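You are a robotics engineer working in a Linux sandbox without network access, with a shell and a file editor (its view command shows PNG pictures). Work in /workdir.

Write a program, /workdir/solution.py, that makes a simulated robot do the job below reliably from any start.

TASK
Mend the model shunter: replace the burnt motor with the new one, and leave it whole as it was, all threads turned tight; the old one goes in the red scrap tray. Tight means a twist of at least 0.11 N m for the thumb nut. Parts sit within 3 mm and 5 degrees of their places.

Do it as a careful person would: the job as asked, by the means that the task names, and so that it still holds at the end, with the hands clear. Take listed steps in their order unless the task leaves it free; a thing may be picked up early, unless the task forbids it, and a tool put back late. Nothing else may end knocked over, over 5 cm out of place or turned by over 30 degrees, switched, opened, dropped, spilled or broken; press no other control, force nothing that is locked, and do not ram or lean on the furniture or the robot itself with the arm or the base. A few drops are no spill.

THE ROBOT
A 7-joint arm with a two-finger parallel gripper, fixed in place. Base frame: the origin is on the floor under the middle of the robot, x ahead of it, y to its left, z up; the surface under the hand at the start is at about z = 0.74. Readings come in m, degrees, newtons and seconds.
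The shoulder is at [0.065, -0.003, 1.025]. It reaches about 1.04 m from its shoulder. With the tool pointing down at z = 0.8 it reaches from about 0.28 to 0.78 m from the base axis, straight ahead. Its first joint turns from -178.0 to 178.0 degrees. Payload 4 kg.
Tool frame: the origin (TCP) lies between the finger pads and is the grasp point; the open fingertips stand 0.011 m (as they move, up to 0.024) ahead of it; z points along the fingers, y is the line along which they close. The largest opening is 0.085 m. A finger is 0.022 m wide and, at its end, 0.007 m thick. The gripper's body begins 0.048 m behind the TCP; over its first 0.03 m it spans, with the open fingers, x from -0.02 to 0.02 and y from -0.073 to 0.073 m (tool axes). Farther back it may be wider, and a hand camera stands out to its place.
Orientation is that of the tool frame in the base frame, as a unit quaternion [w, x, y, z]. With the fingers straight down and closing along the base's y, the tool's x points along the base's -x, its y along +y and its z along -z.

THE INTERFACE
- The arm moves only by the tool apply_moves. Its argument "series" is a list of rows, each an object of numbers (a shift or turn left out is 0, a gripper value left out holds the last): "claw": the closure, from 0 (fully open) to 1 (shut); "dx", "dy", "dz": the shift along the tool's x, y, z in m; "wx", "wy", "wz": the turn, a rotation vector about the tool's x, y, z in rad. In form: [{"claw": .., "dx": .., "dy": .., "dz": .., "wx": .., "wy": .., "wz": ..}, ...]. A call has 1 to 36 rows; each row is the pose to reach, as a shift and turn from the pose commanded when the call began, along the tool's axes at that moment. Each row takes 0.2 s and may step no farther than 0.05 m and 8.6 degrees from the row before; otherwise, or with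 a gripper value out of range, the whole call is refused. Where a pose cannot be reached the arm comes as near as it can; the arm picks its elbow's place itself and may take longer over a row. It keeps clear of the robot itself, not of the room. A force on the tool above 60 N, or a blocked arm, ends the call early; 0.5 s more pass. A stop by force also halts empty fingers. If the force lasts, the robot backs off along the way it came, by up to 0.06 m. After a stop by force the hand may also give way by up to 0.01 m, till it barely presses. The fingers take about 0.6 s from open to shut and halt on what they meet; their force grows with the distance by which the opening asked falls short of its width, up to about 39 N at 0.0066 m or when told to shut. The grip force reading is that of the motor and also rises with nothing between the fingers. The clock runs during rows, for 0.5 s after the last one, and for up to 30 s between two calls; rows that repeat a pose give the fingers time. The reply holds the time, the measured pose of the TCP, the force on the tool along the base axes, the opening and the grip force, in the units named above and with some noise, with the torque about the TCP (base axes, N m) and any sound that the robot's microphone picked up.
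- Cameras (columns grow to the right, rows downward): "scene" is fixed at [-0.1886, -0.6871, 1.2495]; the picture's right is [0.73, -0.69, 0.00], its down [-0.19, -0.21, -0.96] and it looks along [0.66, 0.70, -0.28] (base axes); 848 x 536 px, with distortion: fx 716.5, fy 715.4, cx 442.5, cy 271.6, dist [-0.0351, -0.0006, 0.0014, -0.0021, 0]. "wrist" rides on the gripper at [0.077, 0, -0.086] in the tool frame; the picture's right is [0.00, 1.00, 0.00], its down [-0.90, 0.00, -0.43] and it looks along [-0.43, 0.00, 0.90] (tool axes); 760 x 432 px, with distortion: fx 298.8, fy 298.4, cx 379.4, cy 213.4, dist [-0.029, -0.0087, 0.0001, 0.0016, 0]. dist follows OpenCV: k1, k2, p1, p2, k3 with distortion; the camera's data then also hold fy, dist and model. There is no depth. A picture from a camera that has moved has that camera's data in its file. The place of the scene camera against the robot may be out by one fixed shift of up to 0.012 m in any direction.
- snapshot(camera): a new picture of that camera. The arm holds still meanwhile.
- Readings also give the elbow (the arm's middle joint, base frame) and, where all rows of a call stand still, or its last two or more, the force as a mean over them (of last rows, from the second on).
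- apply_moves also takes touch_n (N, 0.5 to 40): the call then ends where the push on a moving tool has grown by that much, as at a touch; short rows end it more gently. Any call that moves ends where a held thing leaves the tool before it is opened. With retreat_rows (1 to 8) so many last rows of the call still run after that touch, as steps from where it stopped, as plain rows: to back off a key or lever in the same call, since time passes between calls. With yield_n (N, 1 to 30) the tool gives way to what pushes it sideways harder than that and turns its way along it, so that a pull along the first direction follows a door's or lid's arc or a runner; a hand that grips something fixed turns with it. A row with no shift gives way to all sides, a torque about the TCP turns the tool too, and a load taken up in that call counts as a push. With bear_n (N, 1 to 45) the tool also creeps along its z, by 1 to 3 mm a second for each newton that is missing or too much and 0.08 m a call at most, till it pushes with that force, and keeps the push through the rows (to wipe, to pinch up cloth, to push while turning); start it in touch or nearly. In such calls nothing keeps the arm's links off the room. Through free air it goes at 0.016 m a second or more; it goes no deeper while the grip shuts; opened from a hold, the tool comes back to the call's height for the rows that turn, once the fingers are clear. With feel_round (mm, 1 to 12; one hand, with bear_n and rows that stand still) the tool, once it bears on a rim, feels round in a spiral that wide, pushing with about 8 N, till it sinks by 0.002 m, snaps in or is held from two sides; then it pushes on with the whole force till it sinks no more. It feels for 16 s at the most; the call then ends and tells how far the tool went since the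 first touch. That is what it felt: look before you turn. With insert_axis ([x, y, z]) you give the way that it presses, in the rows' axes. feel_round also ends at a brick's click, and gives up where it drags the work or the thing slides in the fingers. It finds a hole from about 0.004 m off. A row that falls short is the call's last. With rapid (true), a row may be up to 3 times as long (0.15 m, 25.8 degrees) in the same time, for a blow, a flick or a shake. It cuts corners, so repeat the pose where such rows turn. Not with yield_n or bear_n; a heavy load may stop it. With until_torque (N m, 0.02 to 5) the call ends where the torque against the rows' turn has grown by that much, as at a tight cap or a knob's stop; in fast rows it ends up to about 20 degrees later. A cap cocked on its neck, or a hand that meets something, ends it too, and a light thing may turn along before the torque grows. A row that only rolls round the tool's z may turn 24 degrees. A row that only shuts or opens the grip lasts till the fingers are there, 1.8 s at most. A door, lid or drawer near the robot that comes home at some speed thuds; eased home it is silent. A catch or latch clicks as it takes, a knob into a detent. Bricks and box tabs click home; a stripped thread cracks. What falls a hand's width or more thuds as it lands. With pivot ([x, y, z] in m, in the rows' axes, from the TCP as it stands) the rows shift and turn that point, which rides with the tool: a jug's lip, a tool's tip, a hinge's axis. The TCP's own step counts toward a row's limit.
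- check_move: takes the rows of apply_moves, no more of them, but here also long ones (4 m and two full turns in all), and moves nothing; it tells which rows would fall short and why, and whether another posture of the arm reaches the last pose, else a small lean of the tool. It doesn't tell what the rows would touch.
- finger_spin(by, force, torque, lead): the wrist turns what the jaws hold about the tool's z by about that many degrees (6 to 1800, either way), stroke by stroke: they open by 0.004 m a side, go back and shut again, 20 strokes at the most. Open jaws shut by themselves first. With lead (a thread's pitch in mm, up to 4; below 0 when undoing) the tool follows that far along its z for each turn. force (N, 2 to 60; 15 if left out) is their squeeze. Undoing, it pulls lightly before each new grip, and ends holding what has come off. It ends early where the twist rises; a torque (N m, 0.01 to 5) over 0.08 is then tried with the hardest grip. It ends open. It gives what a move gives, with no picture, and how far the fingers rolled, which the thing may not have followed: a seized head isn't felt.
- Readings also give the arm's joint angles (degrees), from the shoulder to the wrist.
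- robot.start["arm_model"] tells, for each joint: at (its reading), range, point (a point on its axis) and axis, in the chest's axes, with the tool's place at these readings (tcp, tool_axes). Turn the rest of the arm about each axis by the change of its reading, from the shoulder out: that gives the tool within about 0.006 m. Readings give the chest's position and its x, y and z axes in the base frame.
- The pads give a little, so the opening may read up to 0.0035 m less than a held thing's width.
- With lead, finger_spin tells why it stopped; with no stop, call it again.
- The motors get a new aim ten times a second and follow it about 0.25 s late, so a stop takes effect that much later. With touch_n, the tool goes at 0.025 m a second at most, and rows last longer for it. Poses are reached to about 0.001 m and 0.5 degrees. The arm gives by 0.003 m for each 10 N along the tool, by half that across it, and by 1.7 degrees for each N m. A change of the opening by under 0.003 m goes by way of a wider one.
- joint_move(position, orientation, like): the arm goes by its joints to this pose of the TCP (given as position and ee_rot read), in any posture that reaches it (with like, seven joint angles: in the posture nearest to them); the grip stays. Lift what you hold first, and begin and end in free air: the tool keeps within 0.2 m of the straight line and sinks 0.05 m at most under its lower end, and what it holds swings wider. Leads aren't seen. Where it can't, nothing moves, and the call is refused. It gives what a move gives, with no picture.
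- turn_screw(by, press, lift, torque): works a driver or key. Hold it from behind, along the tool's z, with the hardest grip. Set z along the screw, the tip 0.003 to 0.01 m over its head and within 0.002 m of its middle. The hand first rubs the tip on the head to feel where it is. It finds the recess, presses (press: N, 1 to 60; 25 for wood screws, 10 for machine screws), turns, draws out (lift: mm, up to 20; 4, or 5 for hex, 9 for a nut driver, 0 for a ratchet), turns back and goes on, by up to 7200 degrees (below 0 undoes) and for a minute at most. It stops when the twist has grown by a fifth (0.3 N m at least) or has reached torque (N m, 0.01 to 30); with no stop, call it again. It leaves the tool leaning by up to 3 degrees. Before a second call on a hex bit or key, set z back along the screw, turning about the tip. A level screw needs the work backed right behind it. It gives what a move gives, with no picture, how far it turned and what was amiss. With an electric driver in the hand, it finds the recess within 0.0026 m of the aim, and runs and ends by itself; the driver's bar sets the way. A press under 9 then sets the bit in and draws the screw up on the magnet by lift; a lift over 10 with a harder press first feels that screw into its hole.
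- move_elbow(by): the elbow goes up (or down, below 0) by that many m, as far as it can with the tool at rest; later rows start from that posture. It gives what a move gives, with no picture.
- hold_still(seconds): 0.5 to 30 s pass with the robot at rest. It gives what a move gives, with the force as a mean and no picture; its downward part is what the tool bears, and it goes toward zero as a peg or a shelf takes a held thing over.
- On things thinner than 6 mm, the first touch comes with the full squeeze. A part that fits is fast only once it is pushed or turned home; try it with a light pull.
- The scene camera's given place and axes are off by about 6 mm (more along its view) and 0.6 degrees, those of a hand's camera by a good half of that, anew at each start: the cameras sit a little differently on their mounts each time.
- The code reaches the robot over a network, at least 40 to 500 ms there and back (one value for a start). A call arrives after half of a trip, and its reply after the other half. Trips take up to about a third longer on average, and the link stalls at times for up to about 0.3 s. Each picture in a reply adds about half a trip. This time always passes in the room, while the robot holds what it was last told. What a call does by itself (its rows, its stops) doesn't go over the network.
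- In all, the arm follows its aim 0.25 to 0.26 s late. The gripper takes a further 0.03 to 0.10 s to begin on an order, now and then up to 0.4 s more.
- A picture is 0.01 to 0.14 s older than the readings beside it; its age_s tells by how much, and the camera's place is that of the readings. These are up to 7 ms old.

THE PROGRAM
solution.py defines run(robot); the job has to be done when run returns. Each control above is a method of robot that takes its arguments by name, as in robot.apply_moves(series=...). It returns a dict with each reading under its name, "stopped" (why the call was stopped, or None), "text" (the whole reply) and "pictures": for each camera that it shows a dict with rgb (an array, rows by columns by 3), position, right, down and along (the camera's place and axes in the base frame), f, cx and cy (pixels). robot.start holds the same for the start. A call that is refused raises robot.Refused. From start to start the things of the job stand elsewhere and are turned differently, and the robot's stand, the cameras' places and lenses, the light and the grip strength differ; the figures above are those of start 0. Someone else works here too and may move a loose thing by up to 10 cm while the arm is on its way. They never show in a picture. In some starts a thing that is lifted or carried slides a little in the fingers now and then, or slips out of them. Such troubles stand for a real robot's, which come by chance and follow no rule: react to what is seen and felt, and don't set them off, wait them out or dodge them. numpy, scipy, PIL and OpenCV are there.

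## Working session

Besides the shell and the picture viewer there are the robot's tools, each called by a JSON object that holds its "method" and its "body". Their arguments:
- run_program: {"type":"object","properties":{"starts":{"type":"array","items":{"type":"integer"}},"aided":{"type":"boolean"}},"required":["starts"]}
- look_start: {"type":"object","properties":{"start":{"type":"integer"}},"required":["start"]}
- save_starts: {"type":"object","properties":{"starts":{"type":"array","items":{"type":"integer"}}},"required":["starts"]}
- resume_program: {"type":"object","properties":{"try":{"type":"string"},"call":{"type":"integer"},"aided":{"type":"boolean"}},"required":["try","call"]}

Start 0 reads:
time: 0.0
position: [0.261, 0.3788, 1.0624]
ee_rot: [0.0, 0.0, 1.0, 0.0]
force: [-0.2, 0.8, 0.1]
ft_torque: [0.0, -0.02, -0.04]
grip_width: 0.085
gripper_force: 0.1
joint angles: [59.8, 16.6, -2.9, 83.8, 0.8, 79.7, 117.3]
elbow: [0.1253, 0.1027, 1.4283]
chest position: [-0.0001, 0.0001, 1.0248]
chest axes: [[1.0, 0.0, 0.0], [0.0, 1.0, 0.0], [0.0, 0.0, 1.0]]
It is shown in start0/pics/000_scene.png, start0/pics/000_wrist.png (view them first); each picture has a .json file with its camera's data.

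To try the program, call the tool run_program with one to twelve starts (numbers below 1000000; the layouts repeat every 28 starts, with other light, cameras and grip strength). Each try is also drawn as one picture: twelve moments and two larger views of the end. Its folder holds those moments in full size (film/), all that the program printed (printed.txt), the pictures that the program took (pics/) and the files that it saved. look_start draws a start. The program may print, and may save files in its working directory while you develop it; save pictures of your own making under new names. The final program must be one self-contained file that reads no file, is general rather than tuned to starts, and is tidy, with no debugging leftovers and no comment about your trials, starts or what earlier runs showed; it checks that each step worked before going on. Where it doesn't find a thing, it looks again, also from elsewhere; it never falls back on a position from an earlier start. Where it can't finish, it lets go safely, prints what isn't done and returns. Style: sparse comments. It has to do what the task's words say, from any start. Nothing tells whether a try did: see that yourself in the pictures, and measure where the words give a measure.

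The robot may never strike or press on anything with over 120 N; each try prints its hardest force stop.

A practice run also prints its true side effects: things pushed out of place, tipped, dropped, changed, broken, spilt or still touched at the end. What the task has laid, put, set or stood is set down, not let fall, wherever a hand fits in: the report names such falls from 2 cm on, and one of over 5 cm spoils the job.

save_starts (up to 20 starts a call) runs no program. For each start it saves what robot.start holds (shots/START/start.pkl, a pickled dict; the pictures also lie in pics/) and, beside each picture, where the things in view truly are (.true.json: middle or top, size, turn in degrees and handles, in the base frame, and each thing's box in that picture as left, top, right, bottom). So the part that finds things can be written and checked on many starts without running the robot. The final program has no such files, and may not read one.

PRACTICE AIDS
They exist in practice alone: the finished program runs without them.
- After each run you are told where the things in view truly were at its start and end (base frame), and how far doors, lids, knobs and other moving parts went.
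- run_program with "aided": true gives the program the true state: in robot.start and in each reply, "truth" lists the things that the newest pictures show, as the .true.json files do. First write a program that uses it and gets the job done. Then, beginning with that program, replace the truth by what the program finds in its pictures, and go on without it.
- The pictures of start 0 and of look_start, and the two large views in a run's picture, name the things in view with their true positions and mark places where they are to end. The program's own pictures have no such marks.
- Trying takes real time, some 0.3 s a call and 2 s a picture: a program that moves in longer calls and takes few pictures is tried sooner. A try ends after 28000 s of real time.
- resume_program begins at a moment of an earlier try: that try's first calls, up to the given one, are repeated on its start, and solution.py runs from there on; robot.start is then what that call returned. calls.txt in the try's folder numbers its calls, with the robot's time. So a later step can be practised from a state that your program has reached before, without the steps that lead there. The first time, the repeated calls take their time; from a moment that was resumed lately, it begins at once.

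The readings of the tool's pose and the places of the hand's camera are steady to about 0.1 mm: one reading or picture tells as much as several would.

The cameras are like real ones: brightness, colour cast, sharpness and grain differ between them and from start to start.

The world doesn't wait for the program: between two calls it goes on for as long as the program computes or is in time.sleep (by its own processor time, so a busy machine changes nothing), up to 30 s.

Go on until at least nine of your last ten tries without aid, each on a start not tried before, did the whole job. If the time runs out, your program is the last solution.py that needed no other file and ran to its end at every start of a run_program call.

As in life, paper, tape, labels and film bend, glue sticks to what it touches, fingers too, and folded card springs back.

```bash
cd /workdir; ls -laR . | head -50; cat start0/pics/*.json; nproc; free -g
```

```text
.:
total 16
drwxr-xr-x  4 agent agent 4096 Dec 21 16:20 .
drwxr-xr-x 22 root  root  4096 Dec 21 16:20 ..
drwxr-xr-x  2 agent agent 4096 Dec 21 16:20 pics
drwxr-xr-x  3 agent agent 4096 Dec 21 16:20 start0

./pics:
total 8
drwxr-xr-x 2 agent agent 4096 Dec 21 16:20 .
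drwxr-xr-x 4 agent agent 4096 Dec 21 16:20 ..

./start0:
total 12
drwxr-xr-x 3 agent agent 4096 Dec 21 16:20 .
drwxr-xr-x 4 agent agent 4096 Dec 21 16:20 ..
drwxr-xr-x 2 agent agent 4096 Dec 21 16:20 pics

./start0/pics:
total 800
drwxr-xr-x 2 agent agent   4096 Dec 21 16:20 .
drwxr-xr-x 3 agent agent   4096 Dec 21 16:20 ..
-rw-r--r-- 1 agent agent    280 Jan  1  1970 000_scene.json
-rw-r--r-- 1 agent agent 469131 Jan  1  1970 000_scene.png
-rw-r--r-- 1 agent agent    270 Jan  1  1970 000_wrist.json
-rw-r--r-- 1 agent agent 328681 Jan  1  1970 000_wrist.png
{"position": [-0.1886, -0.6871, 1.2495], "right": [0.7279, -0.6857, 0.0], "down": [-0.1938, -0.2057, -0.9592], "along": [0.6578, 0.6982, -0.2826], "f": 716.5, "cx": 442.5, "cy": 271.6, "fy": 715.4, "dist": [-0.0351, -0.0006, 0.0014, -0.0021, 0], "model": "radial", "age_s": 0.045}{"position": [0.1835, 0.3785, 1.148], "right": [-0.0004, 1.0, -0.0008], "down": [0.9028, 0.0007, 0.43], "along": [0.43, -0.0006, -0.9028], "f": 298.8, "cx": 379.4, "cy": 213.4, "fy": 298.4, "dist": [-0.029, -0.0087, 0.0001, 0.0016, 0], "model": "radial", "age_s": 0.024}2
               total        used        free      shared  buff/cache   available
Mem:               3           0           3           0           0           3
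Swap:              0           0           0
```

View /workdir/start0/pics/000_scene.png

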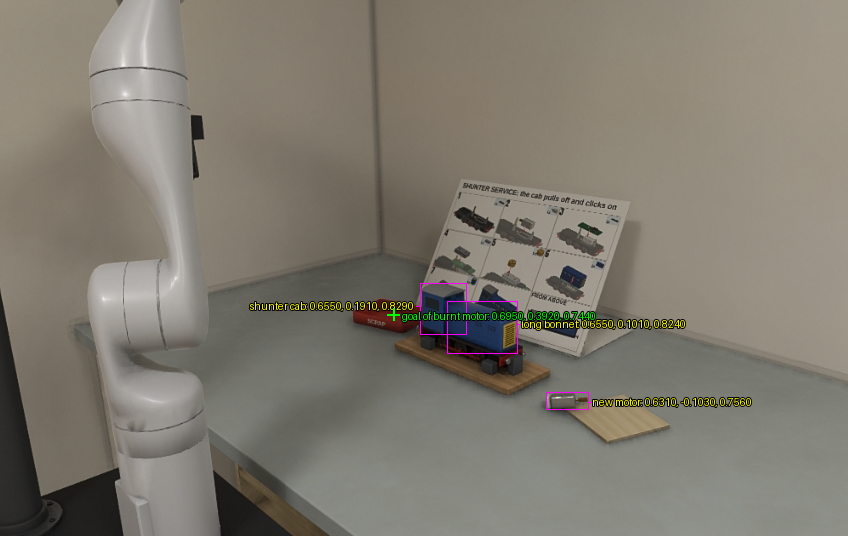

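View /workdir/start0/pics/000_wrist.png

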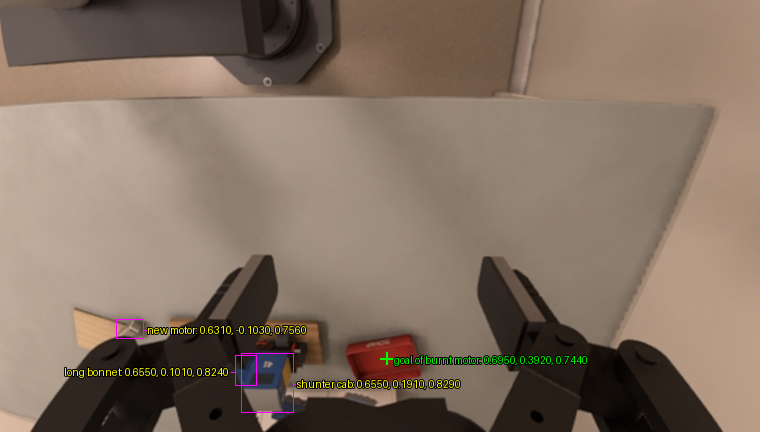

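{"method": "save_starts", "body": {"starts": [0,1,2,3,4,5,6,7,8,9,10,11,12,13]}}

```text
shots/0: start.pkl, pics/000_scene.true.json, pics/000_wrist.true.json
shots/1: start.pkl, pics/000_scene.true.json, pics/000_wrist.true.json
shots/2: start.pkl, pics/000_scene.true.json, pics/000_wrist.true.json
shots/3: start.pkl, pics/000_scene.true.json, pics/000_wrist.true.json
shots/4: start.pkl, pics/000_scene.true.json, pics/000_wrist.true.json
shots/5: start.pkl, pics/000_scene.true.json, pics/000_wrist.true.json
shots/6: start.pkl, pics/000_scene.true.json, pics/000_wrist.true.json
shots/7: start.pkl, pics/000_scene.true.json, pics/000_wrist.true.json
shots/8: start.pkl, pics/000_scene.true.json, pics/000_wrist.true.json
shots/9: start.pkl, pics/000_scene.true.json, pics/000_wrist.true.json
shots/10: start.pkl, pics/000_scene.true.json, pics/000_wrist.true.json
shots/11: start.pkl, pics/000_scene.true.json, pics/000_wrist.true.json
shots/12: start.pkl, pics/000_scene.true.json, pics/000_wrist.true.json
shots/13: start.pkl, pics/000_scene.true.json, pics/000_wrist.true.json
```

```bash
cd /workdir; ls -R . | head -80; cat shots/0/pics/*.true.json; python3 -c "
import pickle
d=pickle.load(open('shots/0/start.pkl','rb'))
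for k,v in d.items():
    if k!='pictures': print(k,repr(v))
for c,p in d['pictures'].items():
    print(c,{k:(v if k!='rgb' else v.shape) for k,v in p.items()})
"; python3 -V; pip list 2>/dev/null
```

```text
.:
pics
shots
start0

./pics:

./shots:
0
1
10
11
12
13
2
3
4
5
6
7
8
9

./shots/0:
pics
start.pkl

./shots/0/pics:
000_scene.json
000_scene.png
000_scene.true.json
000_wrist.json
000_wrist.png
000_wrist.true.json

./shots/1:
pics
start.pkl

./shots/1/pics:
000_scene.json
000_scene.png
000_scene.true.json
000_wrist.json
000_wrist.png
000_wrist.true.json

./shots/10:
pics
start.pkl

./shots/10/pics:
000_scene.json
000_scene.png
000_scene.true.json
000_wrist.json
000_wrist.png
000_wrist.true.json

./shots/11:
pics
start.pkl

./shots/11/pics:
000_scene.json
000_scene.png
000_scene.true.json
000_wrist.json
000_wrist.png
000_wrist.true.json

./shots/12:
pics
start.pkl

./shots/12/pics:
000_scene.json
000_scene.png
000_scene.true.json
000_wrist.json
{"time_s": 0.0, "things": [{"name": "new motor", "centre": [0.631, -0.103, 0.756], "size": [0.062, 0.02, 0.02], "yaw": 124.0, "tilt": 14, "foot_top_z": [0.74, 0.772], "box": [546, 392, 588, 409]}, {"name": "long bonnet", "centre": [0.655, 0.101, 0.824], "size": [0.13, 0.04, 0.064], "yaw": -90.0, "tilt": 0, "foot_top_z": [0.792, 0.855], "box": [447, 301, 517, 353]}, {"name": "shunter cab", "centre": [0.655, 0.191, 0.829], "size": [0.068, 0.056, 0.074], "yaw": -90.0, "tilt": 0, "foot_top_z": [0.792, 0.867], "box": [420, 283, 466, 334]}, {"name": "red scrap tray", "top": [0.695, 0.392, 0.744], "size": [0.12, 0.09], "yaw": -76.0}]}{"time_s": 0.0, "things": [{"name": "new motor", "centre": [0.631, -0.103, 0.756], "size": [0.062, 0.02, 0.02], "yaw": 124.0, "tilt": 14, "foot_top_z": [0.74, 0.772], "box": [116, 319, 143, 338]}, {"name":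 "long bonnet", "centre": [0.655, 0.101, 0.824], "size": [0.13, 0.04, 0.064], "yaw": -90.0, "tilt": 0, "foot_top_z": [0.792, 0.855], "box": [235, 355, 256, 385]}, {"name": "shunter cab", "centre": [0.655, 0.191, 0.829], "size": [0.068, 0.056, 0.074], "yaw": -90.0, "tilt": 0, "foot_top_z": [0.792, 0.867], "box": [241, 353, 293, 412]}, {"name": "red scrap tray", "top": [0.695, 0.392, 0.744], "size": [0.12, 0.09], "yaw": -76.0}]}stopped None
text 'time: 0.0\nposition: [0.261, 0.3788, 1.0624]\nee_rot: [0.0, 0.0, 1.0, 0.0]\nforce: [-0.2, 0.8, 0.1]\nft_torque: [0.0, -0.02, -0.04]\ngrip_width: 0.085\ngripper_force: 0.1\njoint angles: [59.8, 16.6, -2.9, 83.8, 0.8, 79.7, 117.3]\nelbow: [0.1253, 0.1027, 1.4283]\nchest position: [-0.0001, 0.0001, 1.0248]\nchest axes: [[1.0, 0.0, 0.0], [0.0, 1.0, 0.0], [0.0, 0.0, 1.0]]'
time 0.0
position [0.261, 0.3788, 1.0624]
ee_rot [0.0, 0.0, 1.0, 0.0]
force [-0.2, 0.8, 0.1]
ft_torque [0.0, -0.02, -0.04]
grip_width 0.085
gripper_force 0.1
joint angles [59.8, 16.6, -2.9, 83.8, 0.8, 79.7, 117.3]
elbow [0.1253, 0.1027, 1.4283]
chest position [-0.0001, 0.0001, 1.0248]
chest axes [[1.0, 0.0, 0.0], [0.0, 1.0, 0.0], [0.0, 0.0, 1.0]]
arm_model {'at': [59.75, 16.58, -2.91, 83.77, 0.85, 79.68, 117.32], 'range': [[-175.0, 175.0], [-126.0, 126.0], [-175.0, 175.0], [2.0, 145.0], [-175.0, 175.0], [-117.0, 117.0], [-175.0, 175.0]], 'point': [[0.06, 0.0, -0.1284], [0.0646, -0.0027, 0.0], [0.1004, 0.0459, 0.2016], [0.125, 0.1007, 0.4034], [0.2134, 0.2858, 0.3661], [0.2611, 0.3785, 0.3471], [0.2609, 0.3786, 0.1797]], 'axis': [[0.0, 0.0, 1.0], [-0.8638, 0.5038, 0.0], [-0.1437, -0.2464, -0.9584], [-0.8872, 0.4611, 0.0145], [-0.4514, -0.8741, 0.1792], [-0.8885, 0.4588, -0.0001], [0.0, 0.0001, 1.0]], 'slides': [False, False, False, False, False, False, False], 'tcp':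 [0.2609, 0.3786, 0.0376], 'tool_axes': [[-1.0, -0.0002, 0.0], [-0.0002, 1.0, -0.0001], [0.0, -0.0001, -1.0]]}
scene {'position': array([-0.1886, -0.6871,  1.2495]), 'right': array([ 0.7279, -0.6857,  0.    ]), 'down': array([-0.1938, -0.2057, -0.9592]), 'along': array([ 0.6578,  0.6982, -0.2826]), 'f': 716.5, 'cx': 442.5, 'cy': 271.6, 'fy': 715.4, 'dist': array([-0.0351, -0.0006,  0.0014, -0.0021,  0.    ]), 'model': 'radial', 'age_s': 0.045, 'rgb': (536, 848, 3)}
wrist {'position': array([0.1835, 0.3785, 1.148 ]), 'right': array([-4.e-04,  1.e+00, -8.e-04]), 'down': array([9.028e-01, 7.000e-04, 4.300e-01]), 'along': array([ 4.300e-01, -6.000e-04, -9.028e-01]), 'f': 298.8, 'cx': 379.4, 'cy': 213.4, 'fy': 298.4, 'dist': array([-0.029 , -0.0087,  0.0001,  0.0016,  0.    ]), 'model': 'radial', 'age_s': 0.024, 'rgb': (432, 760, 3)}
Python 3.13.15
```

{"method": "save_starts", "body": {"starts": [14,15,16,17,18,19,20,21,22,23,24,25,26,27]}}

```text
shots/14: start.pkl, pics/000_scene.true.json, pics/000_wrist.true.json
shots/15: start.pkl, pics/000_scene.true.json, pics/000_wrist.true.json
shots/16: start.pkl, pics/000_scene.true.json, pics/000_wrist.true.json
shots/17: start.pkl, pics/000_scene.true.json, pics/000_wrist.true.json
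shots/18: start.pkl, pics/000_scene.true.json, pics/000_wrist.true.json
shots/19: start.pkl, pics/000_scene.true.json, pics/000_wrist.true.json
shots/20: start.pkl, pics/000_scene.true.json, pics/000_wrist.true.json
shots/21: start.pkl, pics/000_scene.true.json, pics/000_wrist.true.json
shots/22: start.pkl, pics/000_scene.true.json, pics/000_wrist.true.json
shots/23: start.pkl, pics/000_scene.true.json, pics/000_wrist.true.json
shots/24: start.pkl, pics/000_scene.true.json, pics/000_wrist.true.json
shots/25: start.pkl, pics/000_scene.true.json, pics/000_wrist.true.json
shots/26: start.pkl, pics/000_scene.true.json, pics/000_wrist.true.json
shots/27: start.pkl, pics/000_scene.true.json, pics/000_wrist.true.json
```

```bash
cd /workdir; mkdir -p v; python3 -c "
import json,pickle,numpy as np
from PIL import Image
for s in range(28):
    d=pickle.load(open(f'shots/{s}/start.pkl','rb'))
    t={}
    for c in ['scene','wrist']:
        for x in json.load(open(f'shots/{s}/pics/000_{c}.true.json'))['things']: t[x['name']]=x
    print(s,d['position'],np.round(d['pictures']['scene']['position'],2))
    for n,x in t.items(): print('    ',n,x.get('centre',x.get('top')),x['size'],x['yaw'],x.get('tilt'),x.get('foot_top_z'))
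ims=[Image.open(f'shots/{s}/pics/000_scene.png') for s in range(28)]
for k in range(0,28,6):
    W=Image.new('RGB',(848*2,536*3))
    for i,im in enumerate(ims[k:k+6]): W.paste(im,((i%2)*848,(i//2)*536))
    W.save(f'v/sc{k}.png')
"
```

```text
0 [0.261, 0.3788, 1.0624] [-0.19 -0.69  1.25]
     new motor [0.631, -0.103, 0.756] [0.062, 0.02, 0.02] 124.0 14 [0.74, 0.772]
     long bonnet [0.655, 0.101, 0.824] [0.13, 0.04, 0.064] -90.0 0 [0.792, 0.855]
     shunter cab [0.655, 0.191, 0.829] [0.068, 0.056, 0.074] -90.0 0 [0.792, 0.867]
     red scrap tray [0.695, 0.392, 0.744] [0.12, 0.09] -76.0 None None
1 [0.4426, 0.1254, 1.0545] [ 0.28 -0.46  1.05]
     new motor [0.626, -0.016, 0.75] [0.062, 0.02, 0.02] 22.0 0 [0.74, 0.76]
     long bonnet [0.655, 0.151, 0.824] [0.13, 0.04, 0.064] -90.0 0 [0.792, 0.855]
     shunter cab [0.655, 0.241, 0.829] [0.068, 0.056, 0.074] -90.0 0 [0.792, 0.867]
     red scrap tray [0.706, 0.439, 0.744] [0.12, 0.09] -122.0 None None
     shunter chassis [0.655, 0.18, 0.798] [0.221, 0.056, 0.08] -90.0 0 [0.758, 0.838]
     service cradle [0.655, 0.18, 0.762] [0.28, 0.11, 0.044] -90.0 0 [0.74, 0.784]
2 [0.4089, -0.21, 1.1217] [ 0.11 -0.53  1.2 ]
     new motor [0.752, -0.065, 0.75] [0.062, 0.02, 0.02] -80.0 0 [0.74, 0.76]
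     long bonnet [0.655, 0.001, 0.824] [0.13, 0.04, 0.064] -90.0 0 [0.792, 0.855]
     shunter cab [0.655, 0.091, 0.829] [0.068, 0.056, 0.074] -90.0 0 [0.792, 0.867]
     red scrap tray [0.673, 0.318, 0.744] [0.12, 0.09] -54.0 None None
3 [0.3604, -0.2743, 1.0794] [-0.05 -0.46  1.2 ]
     new motor [0.68, -0.102, 0.75] [0.062, 0.02, 0.02] -10.0 0 [0.74, 0.76]
     long bonnet [0.705, 0.051, 0.824] [0.13, 0.04, 0.064] -90.0 0 [0.792, 0.855]
     shunter cab [0.705, 0.141, 0.829] [0.068, 0.056, 0.074] -90.0 0 [0.792, 0.867]
     red scrap tray [0.79, 0.397, 0.744] [0.12, 0.09] -110.0 None None
4 [0.3252, 0.3252, 1.0286] [ 0.35 -0.7   1.06]
     new motor [0.593, -0.218, 0.75] [0.062, 0.02, 0.02] -49.0 0 [0.74, 0.76]
     long bonnet [0.655, 0.101, 0.824] [0.13, 0.04, 0.064] -90.0 0 [0.792, 0.855]
     shunter cab [0.655, 0.191, 0.829] [0.068, 0.056, 0.074] -90.0 0 [0.792, 0.867]
     red scrap tray [0.675, 0.384, 0.744] [0.12, 0.09] -78.0 None None
5 [0.4651, -0.1353, 1.0918] [ 0.06 -0.46  1.07]
     new motor [0.601, -0.151, 0.75] [0.062, 0.02, 0.02] -14.0 0 [0.74, 0.76]
     long bonnet [0.655, 0.151, 0.824] [0.13, 0.04, 0.064] -90.0 0 [0.792, 0.855]
     shunter cab [0.655, 0.241, 0.829] [0.068, 0.056, 0.074] -90.0 0 [0.792, 0.867]
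     red scrap tray [0.698, 0.416, 0.744] [0.12, 0.09] -90.0 None None
     spares board [0.721, -0.122, 0.743] [0.11, 0.11, 0.006] -68.0 0 [0.74, 0.746]
6 [0.3885, 0.2457, 1.1102] [ 0.2  -0.6   1.24]
     new motor [0.734, -0.251, 0.753] [0.062, 0.02, 0.02] 87.0 13 [0.736, 0.769]
     long bonnet [0.705, 0.051, 0.824] [0.13, 0.04, 0.064] -90.0 0 [0.792, 0.855]
     shunter cab [0.705, 0.141, 0.829] [0.068, 0.056, 0.074] -90.0 0 [0.792, 0.867]
     red scrap tray [0.707, 0.321, 0.744] [0.12, 0.09] -100.0 None None
7 [0.4881, -0.0321, 1.0931] [0.1  0.63 1.05]
     new motor [0.693, -0.178, 0.756] [0.062, 0.02, 0.02] -68.0 0 [0.746, 0.766]
     long bonnet [0.705, 0.051, 0.824] [0.13, 0.04, 0.064] -90.0 0 [0.792, 0.855]
     shunter cab [0.705, 0.141, 0.829] [0.068, 0.056, 0.074] -90.0 0 [0.792, 0.867]
     red scrap tray [0.734, 0.313, 0.744] [0.12, 0.09] -101.0 None None
     shunter chassis [0.705, 0.08, 0.798] [0.221, 0.056, 0.08] -90.0 0 [0.758, 0.838]
     service cradle [0.705, 0.08, 0.762] [0.28, 0.11, 0.044] -90.0 0 [0.74, 0.784]
8 [0.4503, 0.0034, 1.1136] [-0.05 -1.41  1.41]
     new motor [0.65, -0.371, 0.75] [0.062, 0.02, 0.02] -46.0 0 [0.74, 0.76]
     long bonnet [0.705, -0.149, 0.824] [0.13, 0.04, 0.064] -90.0 0 [0.792, 0.855]
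     shunter cab [0.705, -0.059, 0.829] [0.068, 0.056, 0.074] -90.0 0 [0.792, 0.867]
     red scrap tray [0.785, 0.185, 0.744] [0.12, 0.09] -69.0 None None
     shunter chassis [0.705, -0.12, 0.798] [0.221, 0.056, 0.08] -90.0 0 [0.758, 0.838]
9 [0.453, 0.0771, 1.0695] [ 0.22 -0.5   1.23]
     new motor [0.648, -0.144, 0.756] [0.062, 0.02, 0.02] 41.0 0 [0.746, 0.766]
     long bonnet [0.655, 0.051, 0.824] [0.13, 0.04, 0.064] -90.0 0 [0.792, 0.855]
     shunter cab [0.655, 0.141, 0.829] [0.068, 0.056, 0.074] -90.0 0 [0.792, 0.867]
     red scrap tray [0.687, 0.376, 0.744] [0.12, 0.09] -85.0 None None
     shunter chassis [0.655, 0.08, 0.798] [0.221, 0.056, 0.08] -90.0 0 [0.758, 0.838]
     service cradle [0.655, 0.08, 0.762] [0.28, 0.11, 0.044] -90.0 0 [0.74, 0.784]
10 [0.4134, -0.1965, 1.0944] [0.03 0.57 1.19]
     new motor [0.601, -0.292, 0.75] [0.062, 0.02, 0.02] -42.0 0 [0.74, 0.76]
     long bonnet [0.655, 0.001, 0.824] [0.13, 0.04, 0.064] -90.0 0 [0.792, 0.855]
     shunter cab [0.655, 0.091, 0.829] [0.068, 0.056, 0.074] -90.0 0 [0.792, 0.867]
     red scrap tray [0.688, 0.282, 0.744] [0.12, 0.09] -58.0 None None
11 [0.4596, 0.0171, 1.0779] [ 0.05 -0.43  1.12]
     new motor [0.729, -0.137, 0.756] [0.062, 0.02, 0.02] 91.0 0 [0.746, 0.766]
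     long bonnet [0.655, 0.101, 0.824] [0.13, 0.04, 0.064] -90.0 0 [0.792, 0.855]
     shunter cab [0.655, 0.191, 0.829] [0.068, 0.056, 0.074] -90.0 0 [0.792, 0.867]
     red scrap tray [0.7, 0.39, 0.744] [0.12, 0.09] -77.0 None None
     shunter chassis [0.655, 0.13, 0.798] [0.221, 0.056, 0.08] -90.0 0 [0.758, 0.838]
     service cradle [0.655, 0.13, 0.762] [0.28, 0.11, 0.044] -90.0 0 [0.74, 0.784]
12 [0.513, -0.1804, 1.0215] [ 0.38 -1.03  1.13]
     new motor [0.561, -0.023, 0.75] [0.062, 0.02, 0.02] -62.0 0 [0.74, 0.76]
     long bonnet [0.655, 0.001, 0.824] [0.13, 0.04, 0.064] -90.0 0 [0.792, 0.855]
     shunter cab [0.655, 0.091, 0.829] [0.068, 0.056, 0.074] -90.0 0 [0.792, 0.867]
     red scrap tray [0.646, 0.324, 0.744] [0.12, 0.09] -55.0 None None
     spares board [0.683, -0.29, 0.743] [0.11, 0.11, 0.006] -86.0 0 [0.74, 0.746]
     shunter chassis [0.655, 0.03, 0.798] [0.221, 0.056, 0.08] -90.0 0 [0.758, 0.838]
     service cradle [0.655, 0.03, 0.762] [0.28, 0.11, 0.044] -90.0 0 [0.74, 0.784]
13 [0.4735, -0.0016, 1.0568] [ 0.13 -0.4   1.25]
     new motor [0.746, -0.088, 0.756] [0.062, 0.02, 0.02] 155.0 0 [0.746, 0.766]
     long bonnet [0.655, 0.151, 0.824] [0.13, 0.04, 0.064] -90.0 0 [0.792, 0.855]
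     shunter cab [0.655, 0.241, 0.829] [0.068, 0.056, 0.074] -90.0 0 [0.792, 0.867]
     red scrap tray [0.658, 0.477, 0.744] [0.12, 0.09] -112.0 None None
     shunter chassis [0.655, 0.18, 0.798] [0.221, 0.056, 0.08] -90.0 0 [0.758, 0.838]
     spares board [0.687, -0.079, 0.743] [0.11, 0.11, 0.006] -102.0 0 [0.74, 0.746]
     service cradle [0.655, 0.18, 0.762] [0.28, 0.11, 0.044] -90.0 0 [0.74, 0.784]
14 [0.451, -0.3033, 1.068] [ 0.08 -0.53  1.21]
     new motor [0.707, -0.188, 0.756] [0.062, 0.02, 0.02] -128.0 0 [0.746, 0.766]
     long bonnet [0.705, 0.001, 0.824] [0.13, 0.04, 0.064] -90.0 0 [0.792, 0.855]
     shunter cab [0.705, 0.091, 0.829] [0.068, 0.056, 0.074] -90.0 0 [0.792, 0.867]
     red scrap tray [0.706, 0.334, 0.744] [0.12, 0.09] -102.0 None None
     spares board [0.705, -0.241, 0.743] [0.11, 0.11, 0.006] -93.0 0 [0.74, 0.746]
15 [0.4496, -0.0967, 1.0292] [-0.22 -0.88  1.21]
     new motor [0.75, -0.359, 0.75] [0.062, 0.02, 0.02] -149.0 0 [0.74, 0.76]
     long bonnet [0.655, 0.001, 0.824] [0.13, 0.04, 0.064] -90.0 0 [0.792, 0.855]
     shunter cab [0.655, 0.091, 0.829] [0.068, 0.056, 0.074] -90.0 0 [0.792, 0.867]
     red scrap tray [0.695, 0.309, 0.744] [0.12, 0.09] -56.0 None None
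     shunter chassis [0.655, 0.03, 0.798] [0.221, 0.056, 0.08] -90.0 0 [0.758, 0.838]
     service cradle [0.655, 0.03, 0.762] [0.28, 0.11, 0.044] -90.0 0 [0.74, 0.784]
     spares board [0.673, -0.217, 0.743] [0.11, 0.11, 0.006] -114.0 0 [0.74, 0.746]
16 [0.4622, 0.2857, 1.0504] [ 0.46 -0.63  1.11]
     new motor [0.669, -0.157, 0.75] [0.062, 0.02, 0.02] 33.0 0 [0.74, 0.76]
     long bonnet [0.705, 0.001, 0.824] [0.13, 0.04, 0.064] -90.0 0 [0.792, 0.855]
     shunter cab [0.705, 0.091, 0.829] [0.068, 0.056, 0.074] -90.0 0 [0.792, 0.867]
     red scrap tray [0.738, 0.352, 0.744] [0.12, 0.09] -107.0 None None
     scrap tray [0.738, 0.352, 0.752] [0.13, 0.1, 0.025] -107.0 0 [0.74, 0.765]
     shunter chassis [0.705, 0.03, 0.798] [0.221, 0.056, 0.08] -90.0 0 [0.758, 0.838]
17 [0.4453, 0.1148, 1.1133] [ 0.21 -0.49  1.08]
     new motor [0.71, -0.115, 0.75] [0.062, 0.02, 0.02] 40.0 0 [0.74, 0.76]
     long bonnet [0.705, 0.051, 0.824] [0.13, 0.04, 0.064] -90.0 0 [0.792, 0.855]
     shunter cab [0.705, 0.141, 0.829] [0.068, 0.056, 0.074] -90.0 0 [0.792, 0.867]
     red scrap tray [0.72, 0.367, 0.744] [0.12, 0.09] -95.0 None None
     shunter chassis [0.705, 0.08, 0.798] [0.221, 0.056, 0.08] -90.0 0 [0.758, 0.838]
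     service cradle [0.705, 0.08, 0.762] [0.28, 0.11, 0.044] -90.0 0 [0.74, 0.784]
18 [0.4319, -0.1576, 1.1165] [ 0.07 -0.52  1.14]
     new motor [0.635, -0.24, 0.75] [0.062, 0.02, 0.02] 138.0 0 [0.74, 0.76]
     long bonnet [0.705, 0.051, 0.824] [0.13, 0.04, 0.064] -90.0 0 [0.792, 0.855]
     shunter cab [0.705, 0.141, 0.829] [0.068, 0.056, 0.074] -90.0 0 [0.792, 0.867]
     red scrap tray [0.703, 0.381, 0.744] [0.12, 0.09] -119.0 None None
19 [0.3803, -0.2582, 1.1215] [ 0.12 -0.65  1.15]
     new motor [0.705, -0.312, 0.753] [0.062, 0.02, 0.02] 123.0 15 [0.737, 0.77]
     long bonnet [0.705, 0.001, 0.824] [0.13, 0.04, 0.064] -90.0 0 [0.792, 0.855]
     shunter cab [0.705, 0.091, 0.829] [0.068, 0.056, 0.074] -90.0 0 [0.792, 0.867]
     red scrap tray [0.755, 0.346, 0.744] [0.12, 0.09] -98.0 None None
20 [0.3271, 0.323, 1.0794] [-0.05 -0.67  1.37]
     new motor [0.746, -0.008, 0.75] [0.062, 0.02, 0.02] 66.0 0 [0.74, 0.76]
     long bonnet [0.655, 0.101, 0.824] [0.13, 0.04, 0.064] -90.0 0 [0.792, 0.855]
     shunter cab [0.655, 0.191, 0.829] [0.068, 0.056, 0.074] -90.0 0 [0.792, 0.867]
     red scrap tray [0.696, 0.408, 0.744] [0.12, 0.09] -92.0 None None
21 [0.302, 0.3469, 1.0586] [ 0.03 -0.46  1.09]
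     new motor [0.759, -0.135, 0.757] [0.062, 0.02, 0.02] 56.0 15 [0.74, 0.775]
     long bonnet [0.705, 0.051, 0.824] [0.13, 0.04, 0.064] -90.0 0 [0.792, 0.855]
     shunter cab [0.705, 0.141, 0.829] [0.068, 0.056, 0.074] -90.0 0 [0.792, 0.867]
     red scrap tray [0.747, 0.393, 0.744] [0.12, 0.09] -83.0 None None
22 [0.4464, -0.31, 1.0401] [ 0.47 -0.74  1.19]
     new motor [0.754, -0.177, 0.756] [0.062, 0.02, 0.02] -71.0 0 [0.746, 0.766]
     long bonnet [0.705, 0.051, 0.824] [0.13, 0.04, 0.064] -90.0 0 [0.792, 0.855]
     shunter cab [0.705, 0.141, 0.829] [0.068, 0.056, 0.074] -90.0 0 [0.792, 0.867]
     red scrap tray [0.711, 0.386, 0.744] [0.12, 0.09] -80.0 None None
23 [0.4348, 0.2421, 1.1012] [ 0.43 -0.64  1.16]
     new motor [0.695, -0.193, 0.756] [0.062, 0.02, 0.02] -19.0 0 [0.746, 0.766]
     long bonnet [0.705, 0.101, 0.824] [0.13, 0.04, 0.064] -90.0 0 [0.792, 0.855]
     shunter cab [0.705, 0.191, 0.829] [0.068, 0.056, 0.074] -90.0 0 [0.792, 0.867]
     red scrap tray [0.761, 0.424, 0.744] [0.12, 0.09] -112.0 None None
     shunter chassis [0.705, 0.13, 0.798] [0.221, 0.056, 0.08] -90.0 0 [0.758, 0.838]
24 [0.4561, 0.3119, 1.0279] [-0.15 -0.65  1.19]
     new motor [0.67, -0.101, 0.756] [0.062, 0.02, 0.02] 143.0 0 [0.746, 0.766]
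     long bonnet [0.655, 0.101, 0.824] [0.13, 0.04, 0.064] -90.0 0 [0.792, 0.855]
     shunter cab [0.655, 0.191, 0.829] [0.068, 0.056, 0.074] -90.0 0 [0.792, 0.867]
     red scrap tray [0.667, 0.455, 0.744] [0.12, 0.09] -124.0 None None
     shunter chassis [0.655, 0.13, 0.798] [0.221, 0.056, 0.08] -90.0 0 [0.758, 0.838]
     scrap tray [0.667, 0.455, 0.752] [0.13, 0.1, 0.025] -124.0 0 [0.74, 0.765]
     service cradle [0.655, 0.13, 0.762] [0.28, 0.11, 0.044] -90.0 0 [0.74, 0.784]
25 [0.4656, -0.0064, 1.0686] [-0.05 -0.32  1.13]
     new motor [0.559, -0.111, 0.75] [0.062, 0.02, 0.02] -6.0 0 [0.74, 0.76]
     long bonnet [0.655, 0.051, 0.824] [0.13, 0.04, 0.064] -90.0 0 [0.792, 0.855]
     shunter cab [0.655, 0.141, 0.829] [0.068, 0.056, 0.074] -90.0 0 [0.792, 0.867]
     red scrap tray [0.743, 0.383, 0.744] [0.12, 0.09] -92.0 None None
     shunter chassis [0.655, 0.08, 0.798] [0.221, 0.056, 0.08] -90.0 0 [0.758, 0.838]
     service cradle [0.655, 0.08, 0.762] [0.28, 0.11, 0.044] -90.0 0 [0.74, 0.784]
     spares board [0.68, -0.209, 0.743] [0.11, 0.11, 0.006] -108.0 0 [0.74, 0.746]
26 [0.4488, 0.1005, 1.0982] [ 0.22 -0.65  1.17]
     new motor [0.761, -0.28, 0.756] [0.062, 0.02, 0.02] -32.0 0 [0.746, 0.766]
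     long bonnet [0.705, -0.049, 0.824] [0.13, 0.04, 0.064] -90.0 0 [0.792, 0.855]
     shunter cab [0.705, 0.041, 0.829] [0.068, 0.056, 0.074] -90.0 0 [0.792, 0.867]
     red scrap tray [0.708, 0.308, 0.744] [0.12, 0.09] -73.0 None None
     shunter chassis [0.705, -0.02, 0.798] [0.221, 0.056, 0.08] -90.0 0 [0.758, 0.838]
     service cradle [0.705, -0.02, 0.762] [0.28, 0.11, 0.044] -90.0 0 [0.74, 0.784]
27 [0.4561, 0.2961, 1.0369] [ 0.24 -0.6   1.2 ]
     new motor [0.665, -0.233, 0.75] [0.062, 0.02, 0.02] -36.0 0 [0.74, 0.76]
     long bonnet [0.705, -0.049, 0.824] [0.13, 0.04, 0.064] -90.0 0 [0.792, 0.855]
     shunter cab [0.705, 0.041, 0.829] [0.068, 0.056, 0.074] -90.0 0 [0.792, 0.867]
     red scrap tray [0.791, 0.298, 0.744] [0.12, 0.09] -82.0 None None
     scrap tray [0.791, 0.298, 0.752] [0.13, 0.1, 0.025] -82.0 0 [0.74, 0.765]
```

View /workdir/v/sc0.png

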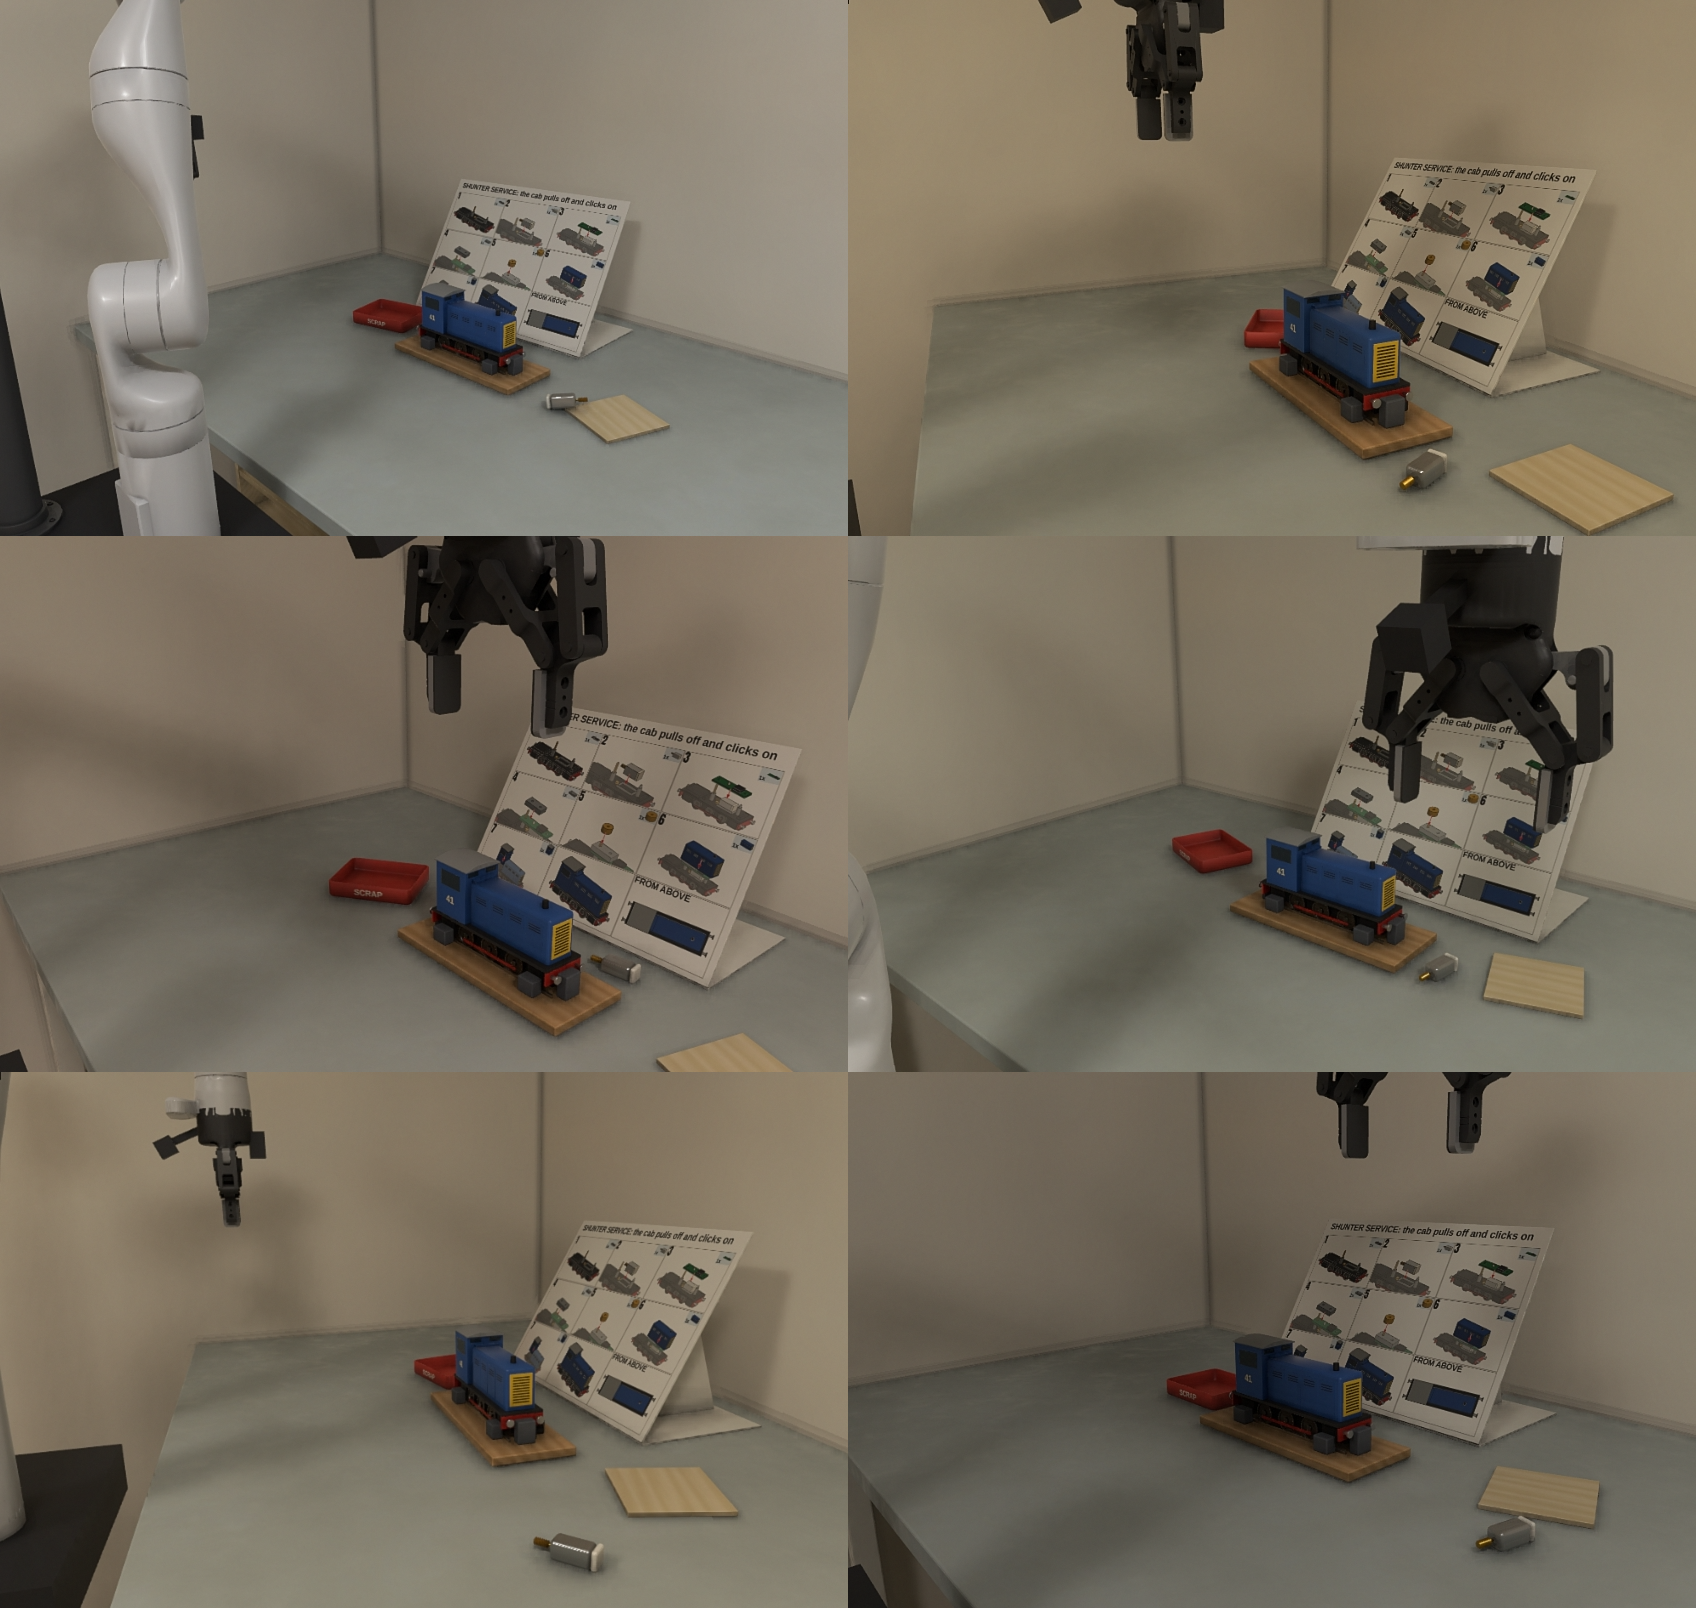

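View /workdir/v/sc12.png

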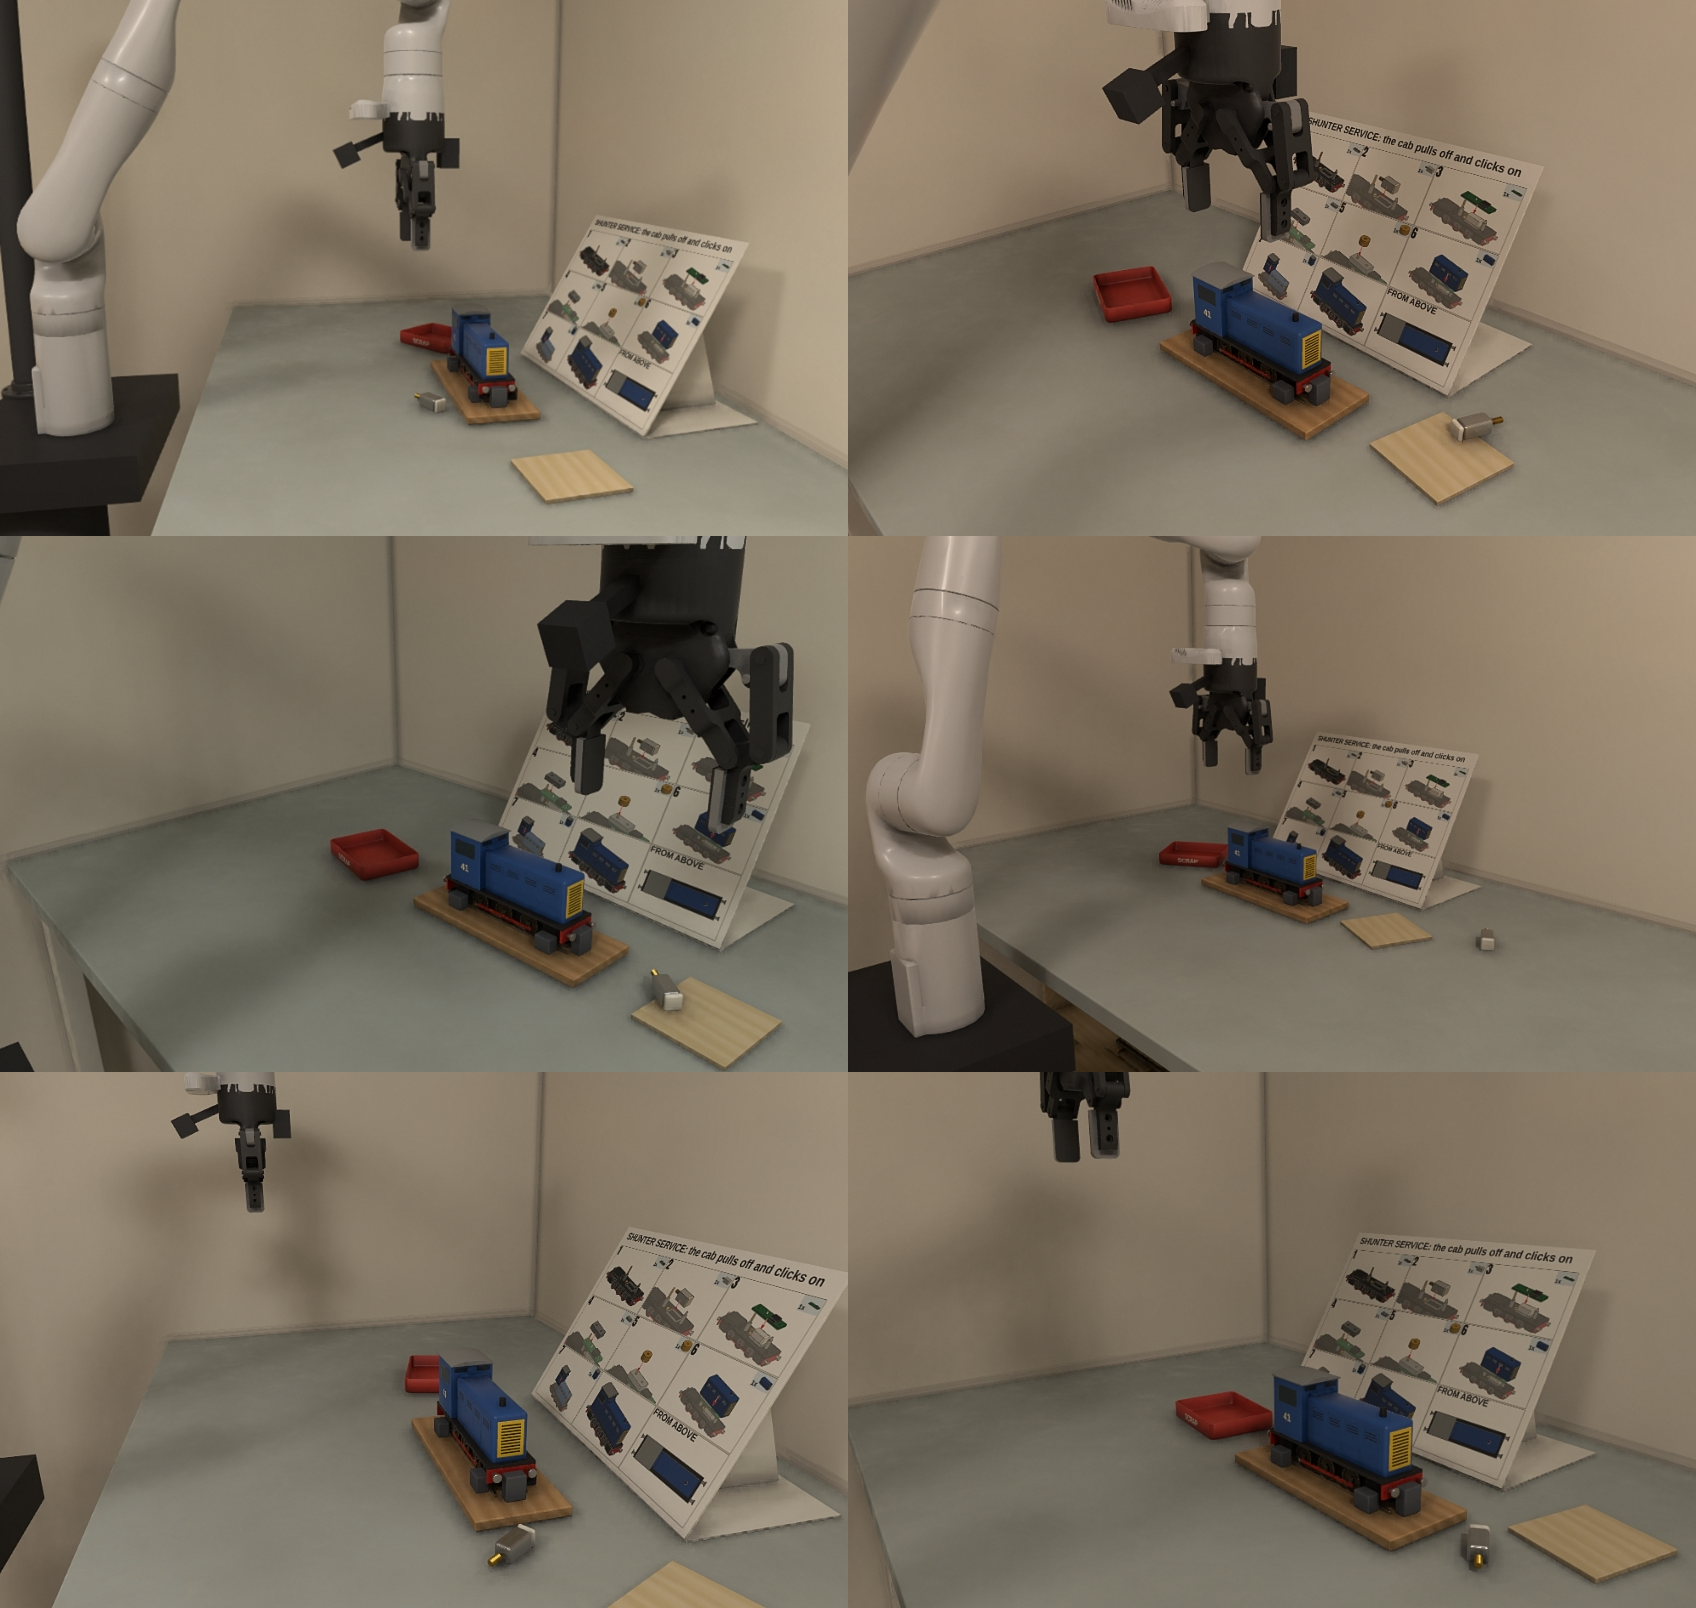

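```bash
mkdir -p /workdir/dev; cd /workdir/dev; cat > base.py <<'EOF'
import math, pickle, json
import numpy as np
import cv2
from scipy.spatial.transform import Rotation as Rot

OPEN = 0.085

def quat_to_mat(q):
    return Rot.from_quat([q[1], q[2], q[3], q[0]]).as_matrix()

def down(yaw=0.0, lean=0.0):
    """Tool pointing down; yaw 0 closes along y with the camera on the robot's side."""
    return Rot.from_euler('z', yaw, degrees=True).as_matrix() @ np.diag([-1.0, 1.0, -1.0]) @ Rot.from_euler('y', lean, degrees=True).as_matrix()

class Arm:
    def __init__(s, robot):
        s.r = robot
        s.last = robot.start
        s.p = np.array(robot.start['position'], float)
        s.R = quat_to_mat(robot.start['ee_rot'])
        s.n = 0
    @property
    def pos(s): return np.array(s.last['position'])
    @property
    def rot(s): return quat_to_mat(s.last['ee_rot'])
    def sync(s):
        s.p, s.R = s.pos, s.rot
    def log(s, tag=''):
        l = s.last
        print(f"[{tag}] t={l['time']} p={l['position']} cmd={np.round(s.p,4).tolist()} F={l['force']} T={l['ft_torque']} w={l['grip_width']} gf={l['gripper_force']} stop={l['stopped']}", 
              [x for x in l['text'].split('\n') if x.split(':')[0] not in ('time','position','ee_rot','force','ft_torque','grip_width','gripper_force','joint angles','elbow','chest position','chest axes','truth')])
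    def row(s, p, R, width=None):
        d = s.R.T @ (p - s.p); w = Rot.from_matrix(s.R.T @ R).as_rotvec()
        r = dict(dx=d[0], dy=d[1], dz=d[2], wx=w[0], wy=w[1], wz=w[2])
        if width is not None: r['claw'] = min(1, max(0, 1 - width / OPEN))
        return {k: float(v) for k, v in r.items()}
    def go(s, p=None, R=None, width=None, step=0.04, turn=8.0, hold=0, tag='go', **kw):
        p = s.p.copy() if p is None else np.array(p, float); R = s.R if R is None else R
        w = Rot.from_matrix(s.R.T @ R).as_rotvec()
        n = max(1, math.ceil(np.linalg.norm(p - s.p) / step), math.ceil(np.degrees(np.linalg.norm(w)) / turn))
        p0, R0 = s.p.copy(), s.R.copy()
        path = [(p0 + (p - p0) * i / n, R0 @ Rot.from_rotvec(w * i / n).as_matrix()) for i in range(1, n + 1)] + [(p, R)] * hold
        while path:
            part, path = path[:36], path[36:]
            s.last = s.r.apply_moves(series=[s.row(a, b, width) for a, b in part], **kw)
            s.p, s.R = part[-1]
            s.log(tag)
            if s.last['stopped']:
                s.sync(); break
        return s.last
    def grip(s, width, n=1):
        s.last = s.r.apply_moves(series=[{'claw': float(min(1, max(0, 1 - width / OPEN)))}] * n)
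        s.log('grip')
        return s.last['grip_width']
    def snap(s, cam='wrist', name=None):
        s.last = s.r.snapshot(camera=cam)
        pic = s.last['pictures'][cam]
        s.n += 1
        pickle.dump(s.last, open(f'snap_{name or s.n}.pkl', 'wb'))
        if 'truth' in s.last: print('TRUTH', name or s.n, json.dumps(s.last['truth']))
        return pic
    def aim(s, target, dist, yaw=0.0, lean=0.0):
        R = down(yaw, lean)
        along = R @ np.array([-0.43, 0, 0.903])
        p = np.array(target) - along * dist - R @ np.array([0.077, 0, -0.086])
        return p, R
EOF
cat > e1.py <<'EOF'
def run(robot):
    a = Arm(robot)
    print(robot.start.keys())
    print(robot.start.get('truth'))
    cx, cy = 0.655, 0.18
    a.go([0.5, cy, 1.06], down())
    print(a.last['text'], a.last.keys(), a.last['pictures'].keys())
    a.go([0.6, cy, 1.05], down()); a.snap(name='top')
    a.go([cx, cy-0.03, 0.93], down()); a.snap(name='top2')
    for i,(y,z) in enumerate([(cy+0.09,0.97),(cy-0.06,0.97),(cy+0.09,0.93),(cy-0.06,0.93)]):
        a.go([0.735, y, z], down(0, -35)); a.snap(name=f'sheet{i}')
    a.go([0.6, cy, 1.0], down())
    a.go([0.57, cy, 0.83], down(0,-25)); a.snap(name='side')
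    a.go([0.6, cy, 1.0], down())
EOF
cat > mk.sh <<'EOF'
#!/bin/sh
cd /workdir/dev; cat "$@" > ../solution.py
EOF
chmod +x mk.sh; ./mk.sh base.py e1.py
```

```text
(no output)
```

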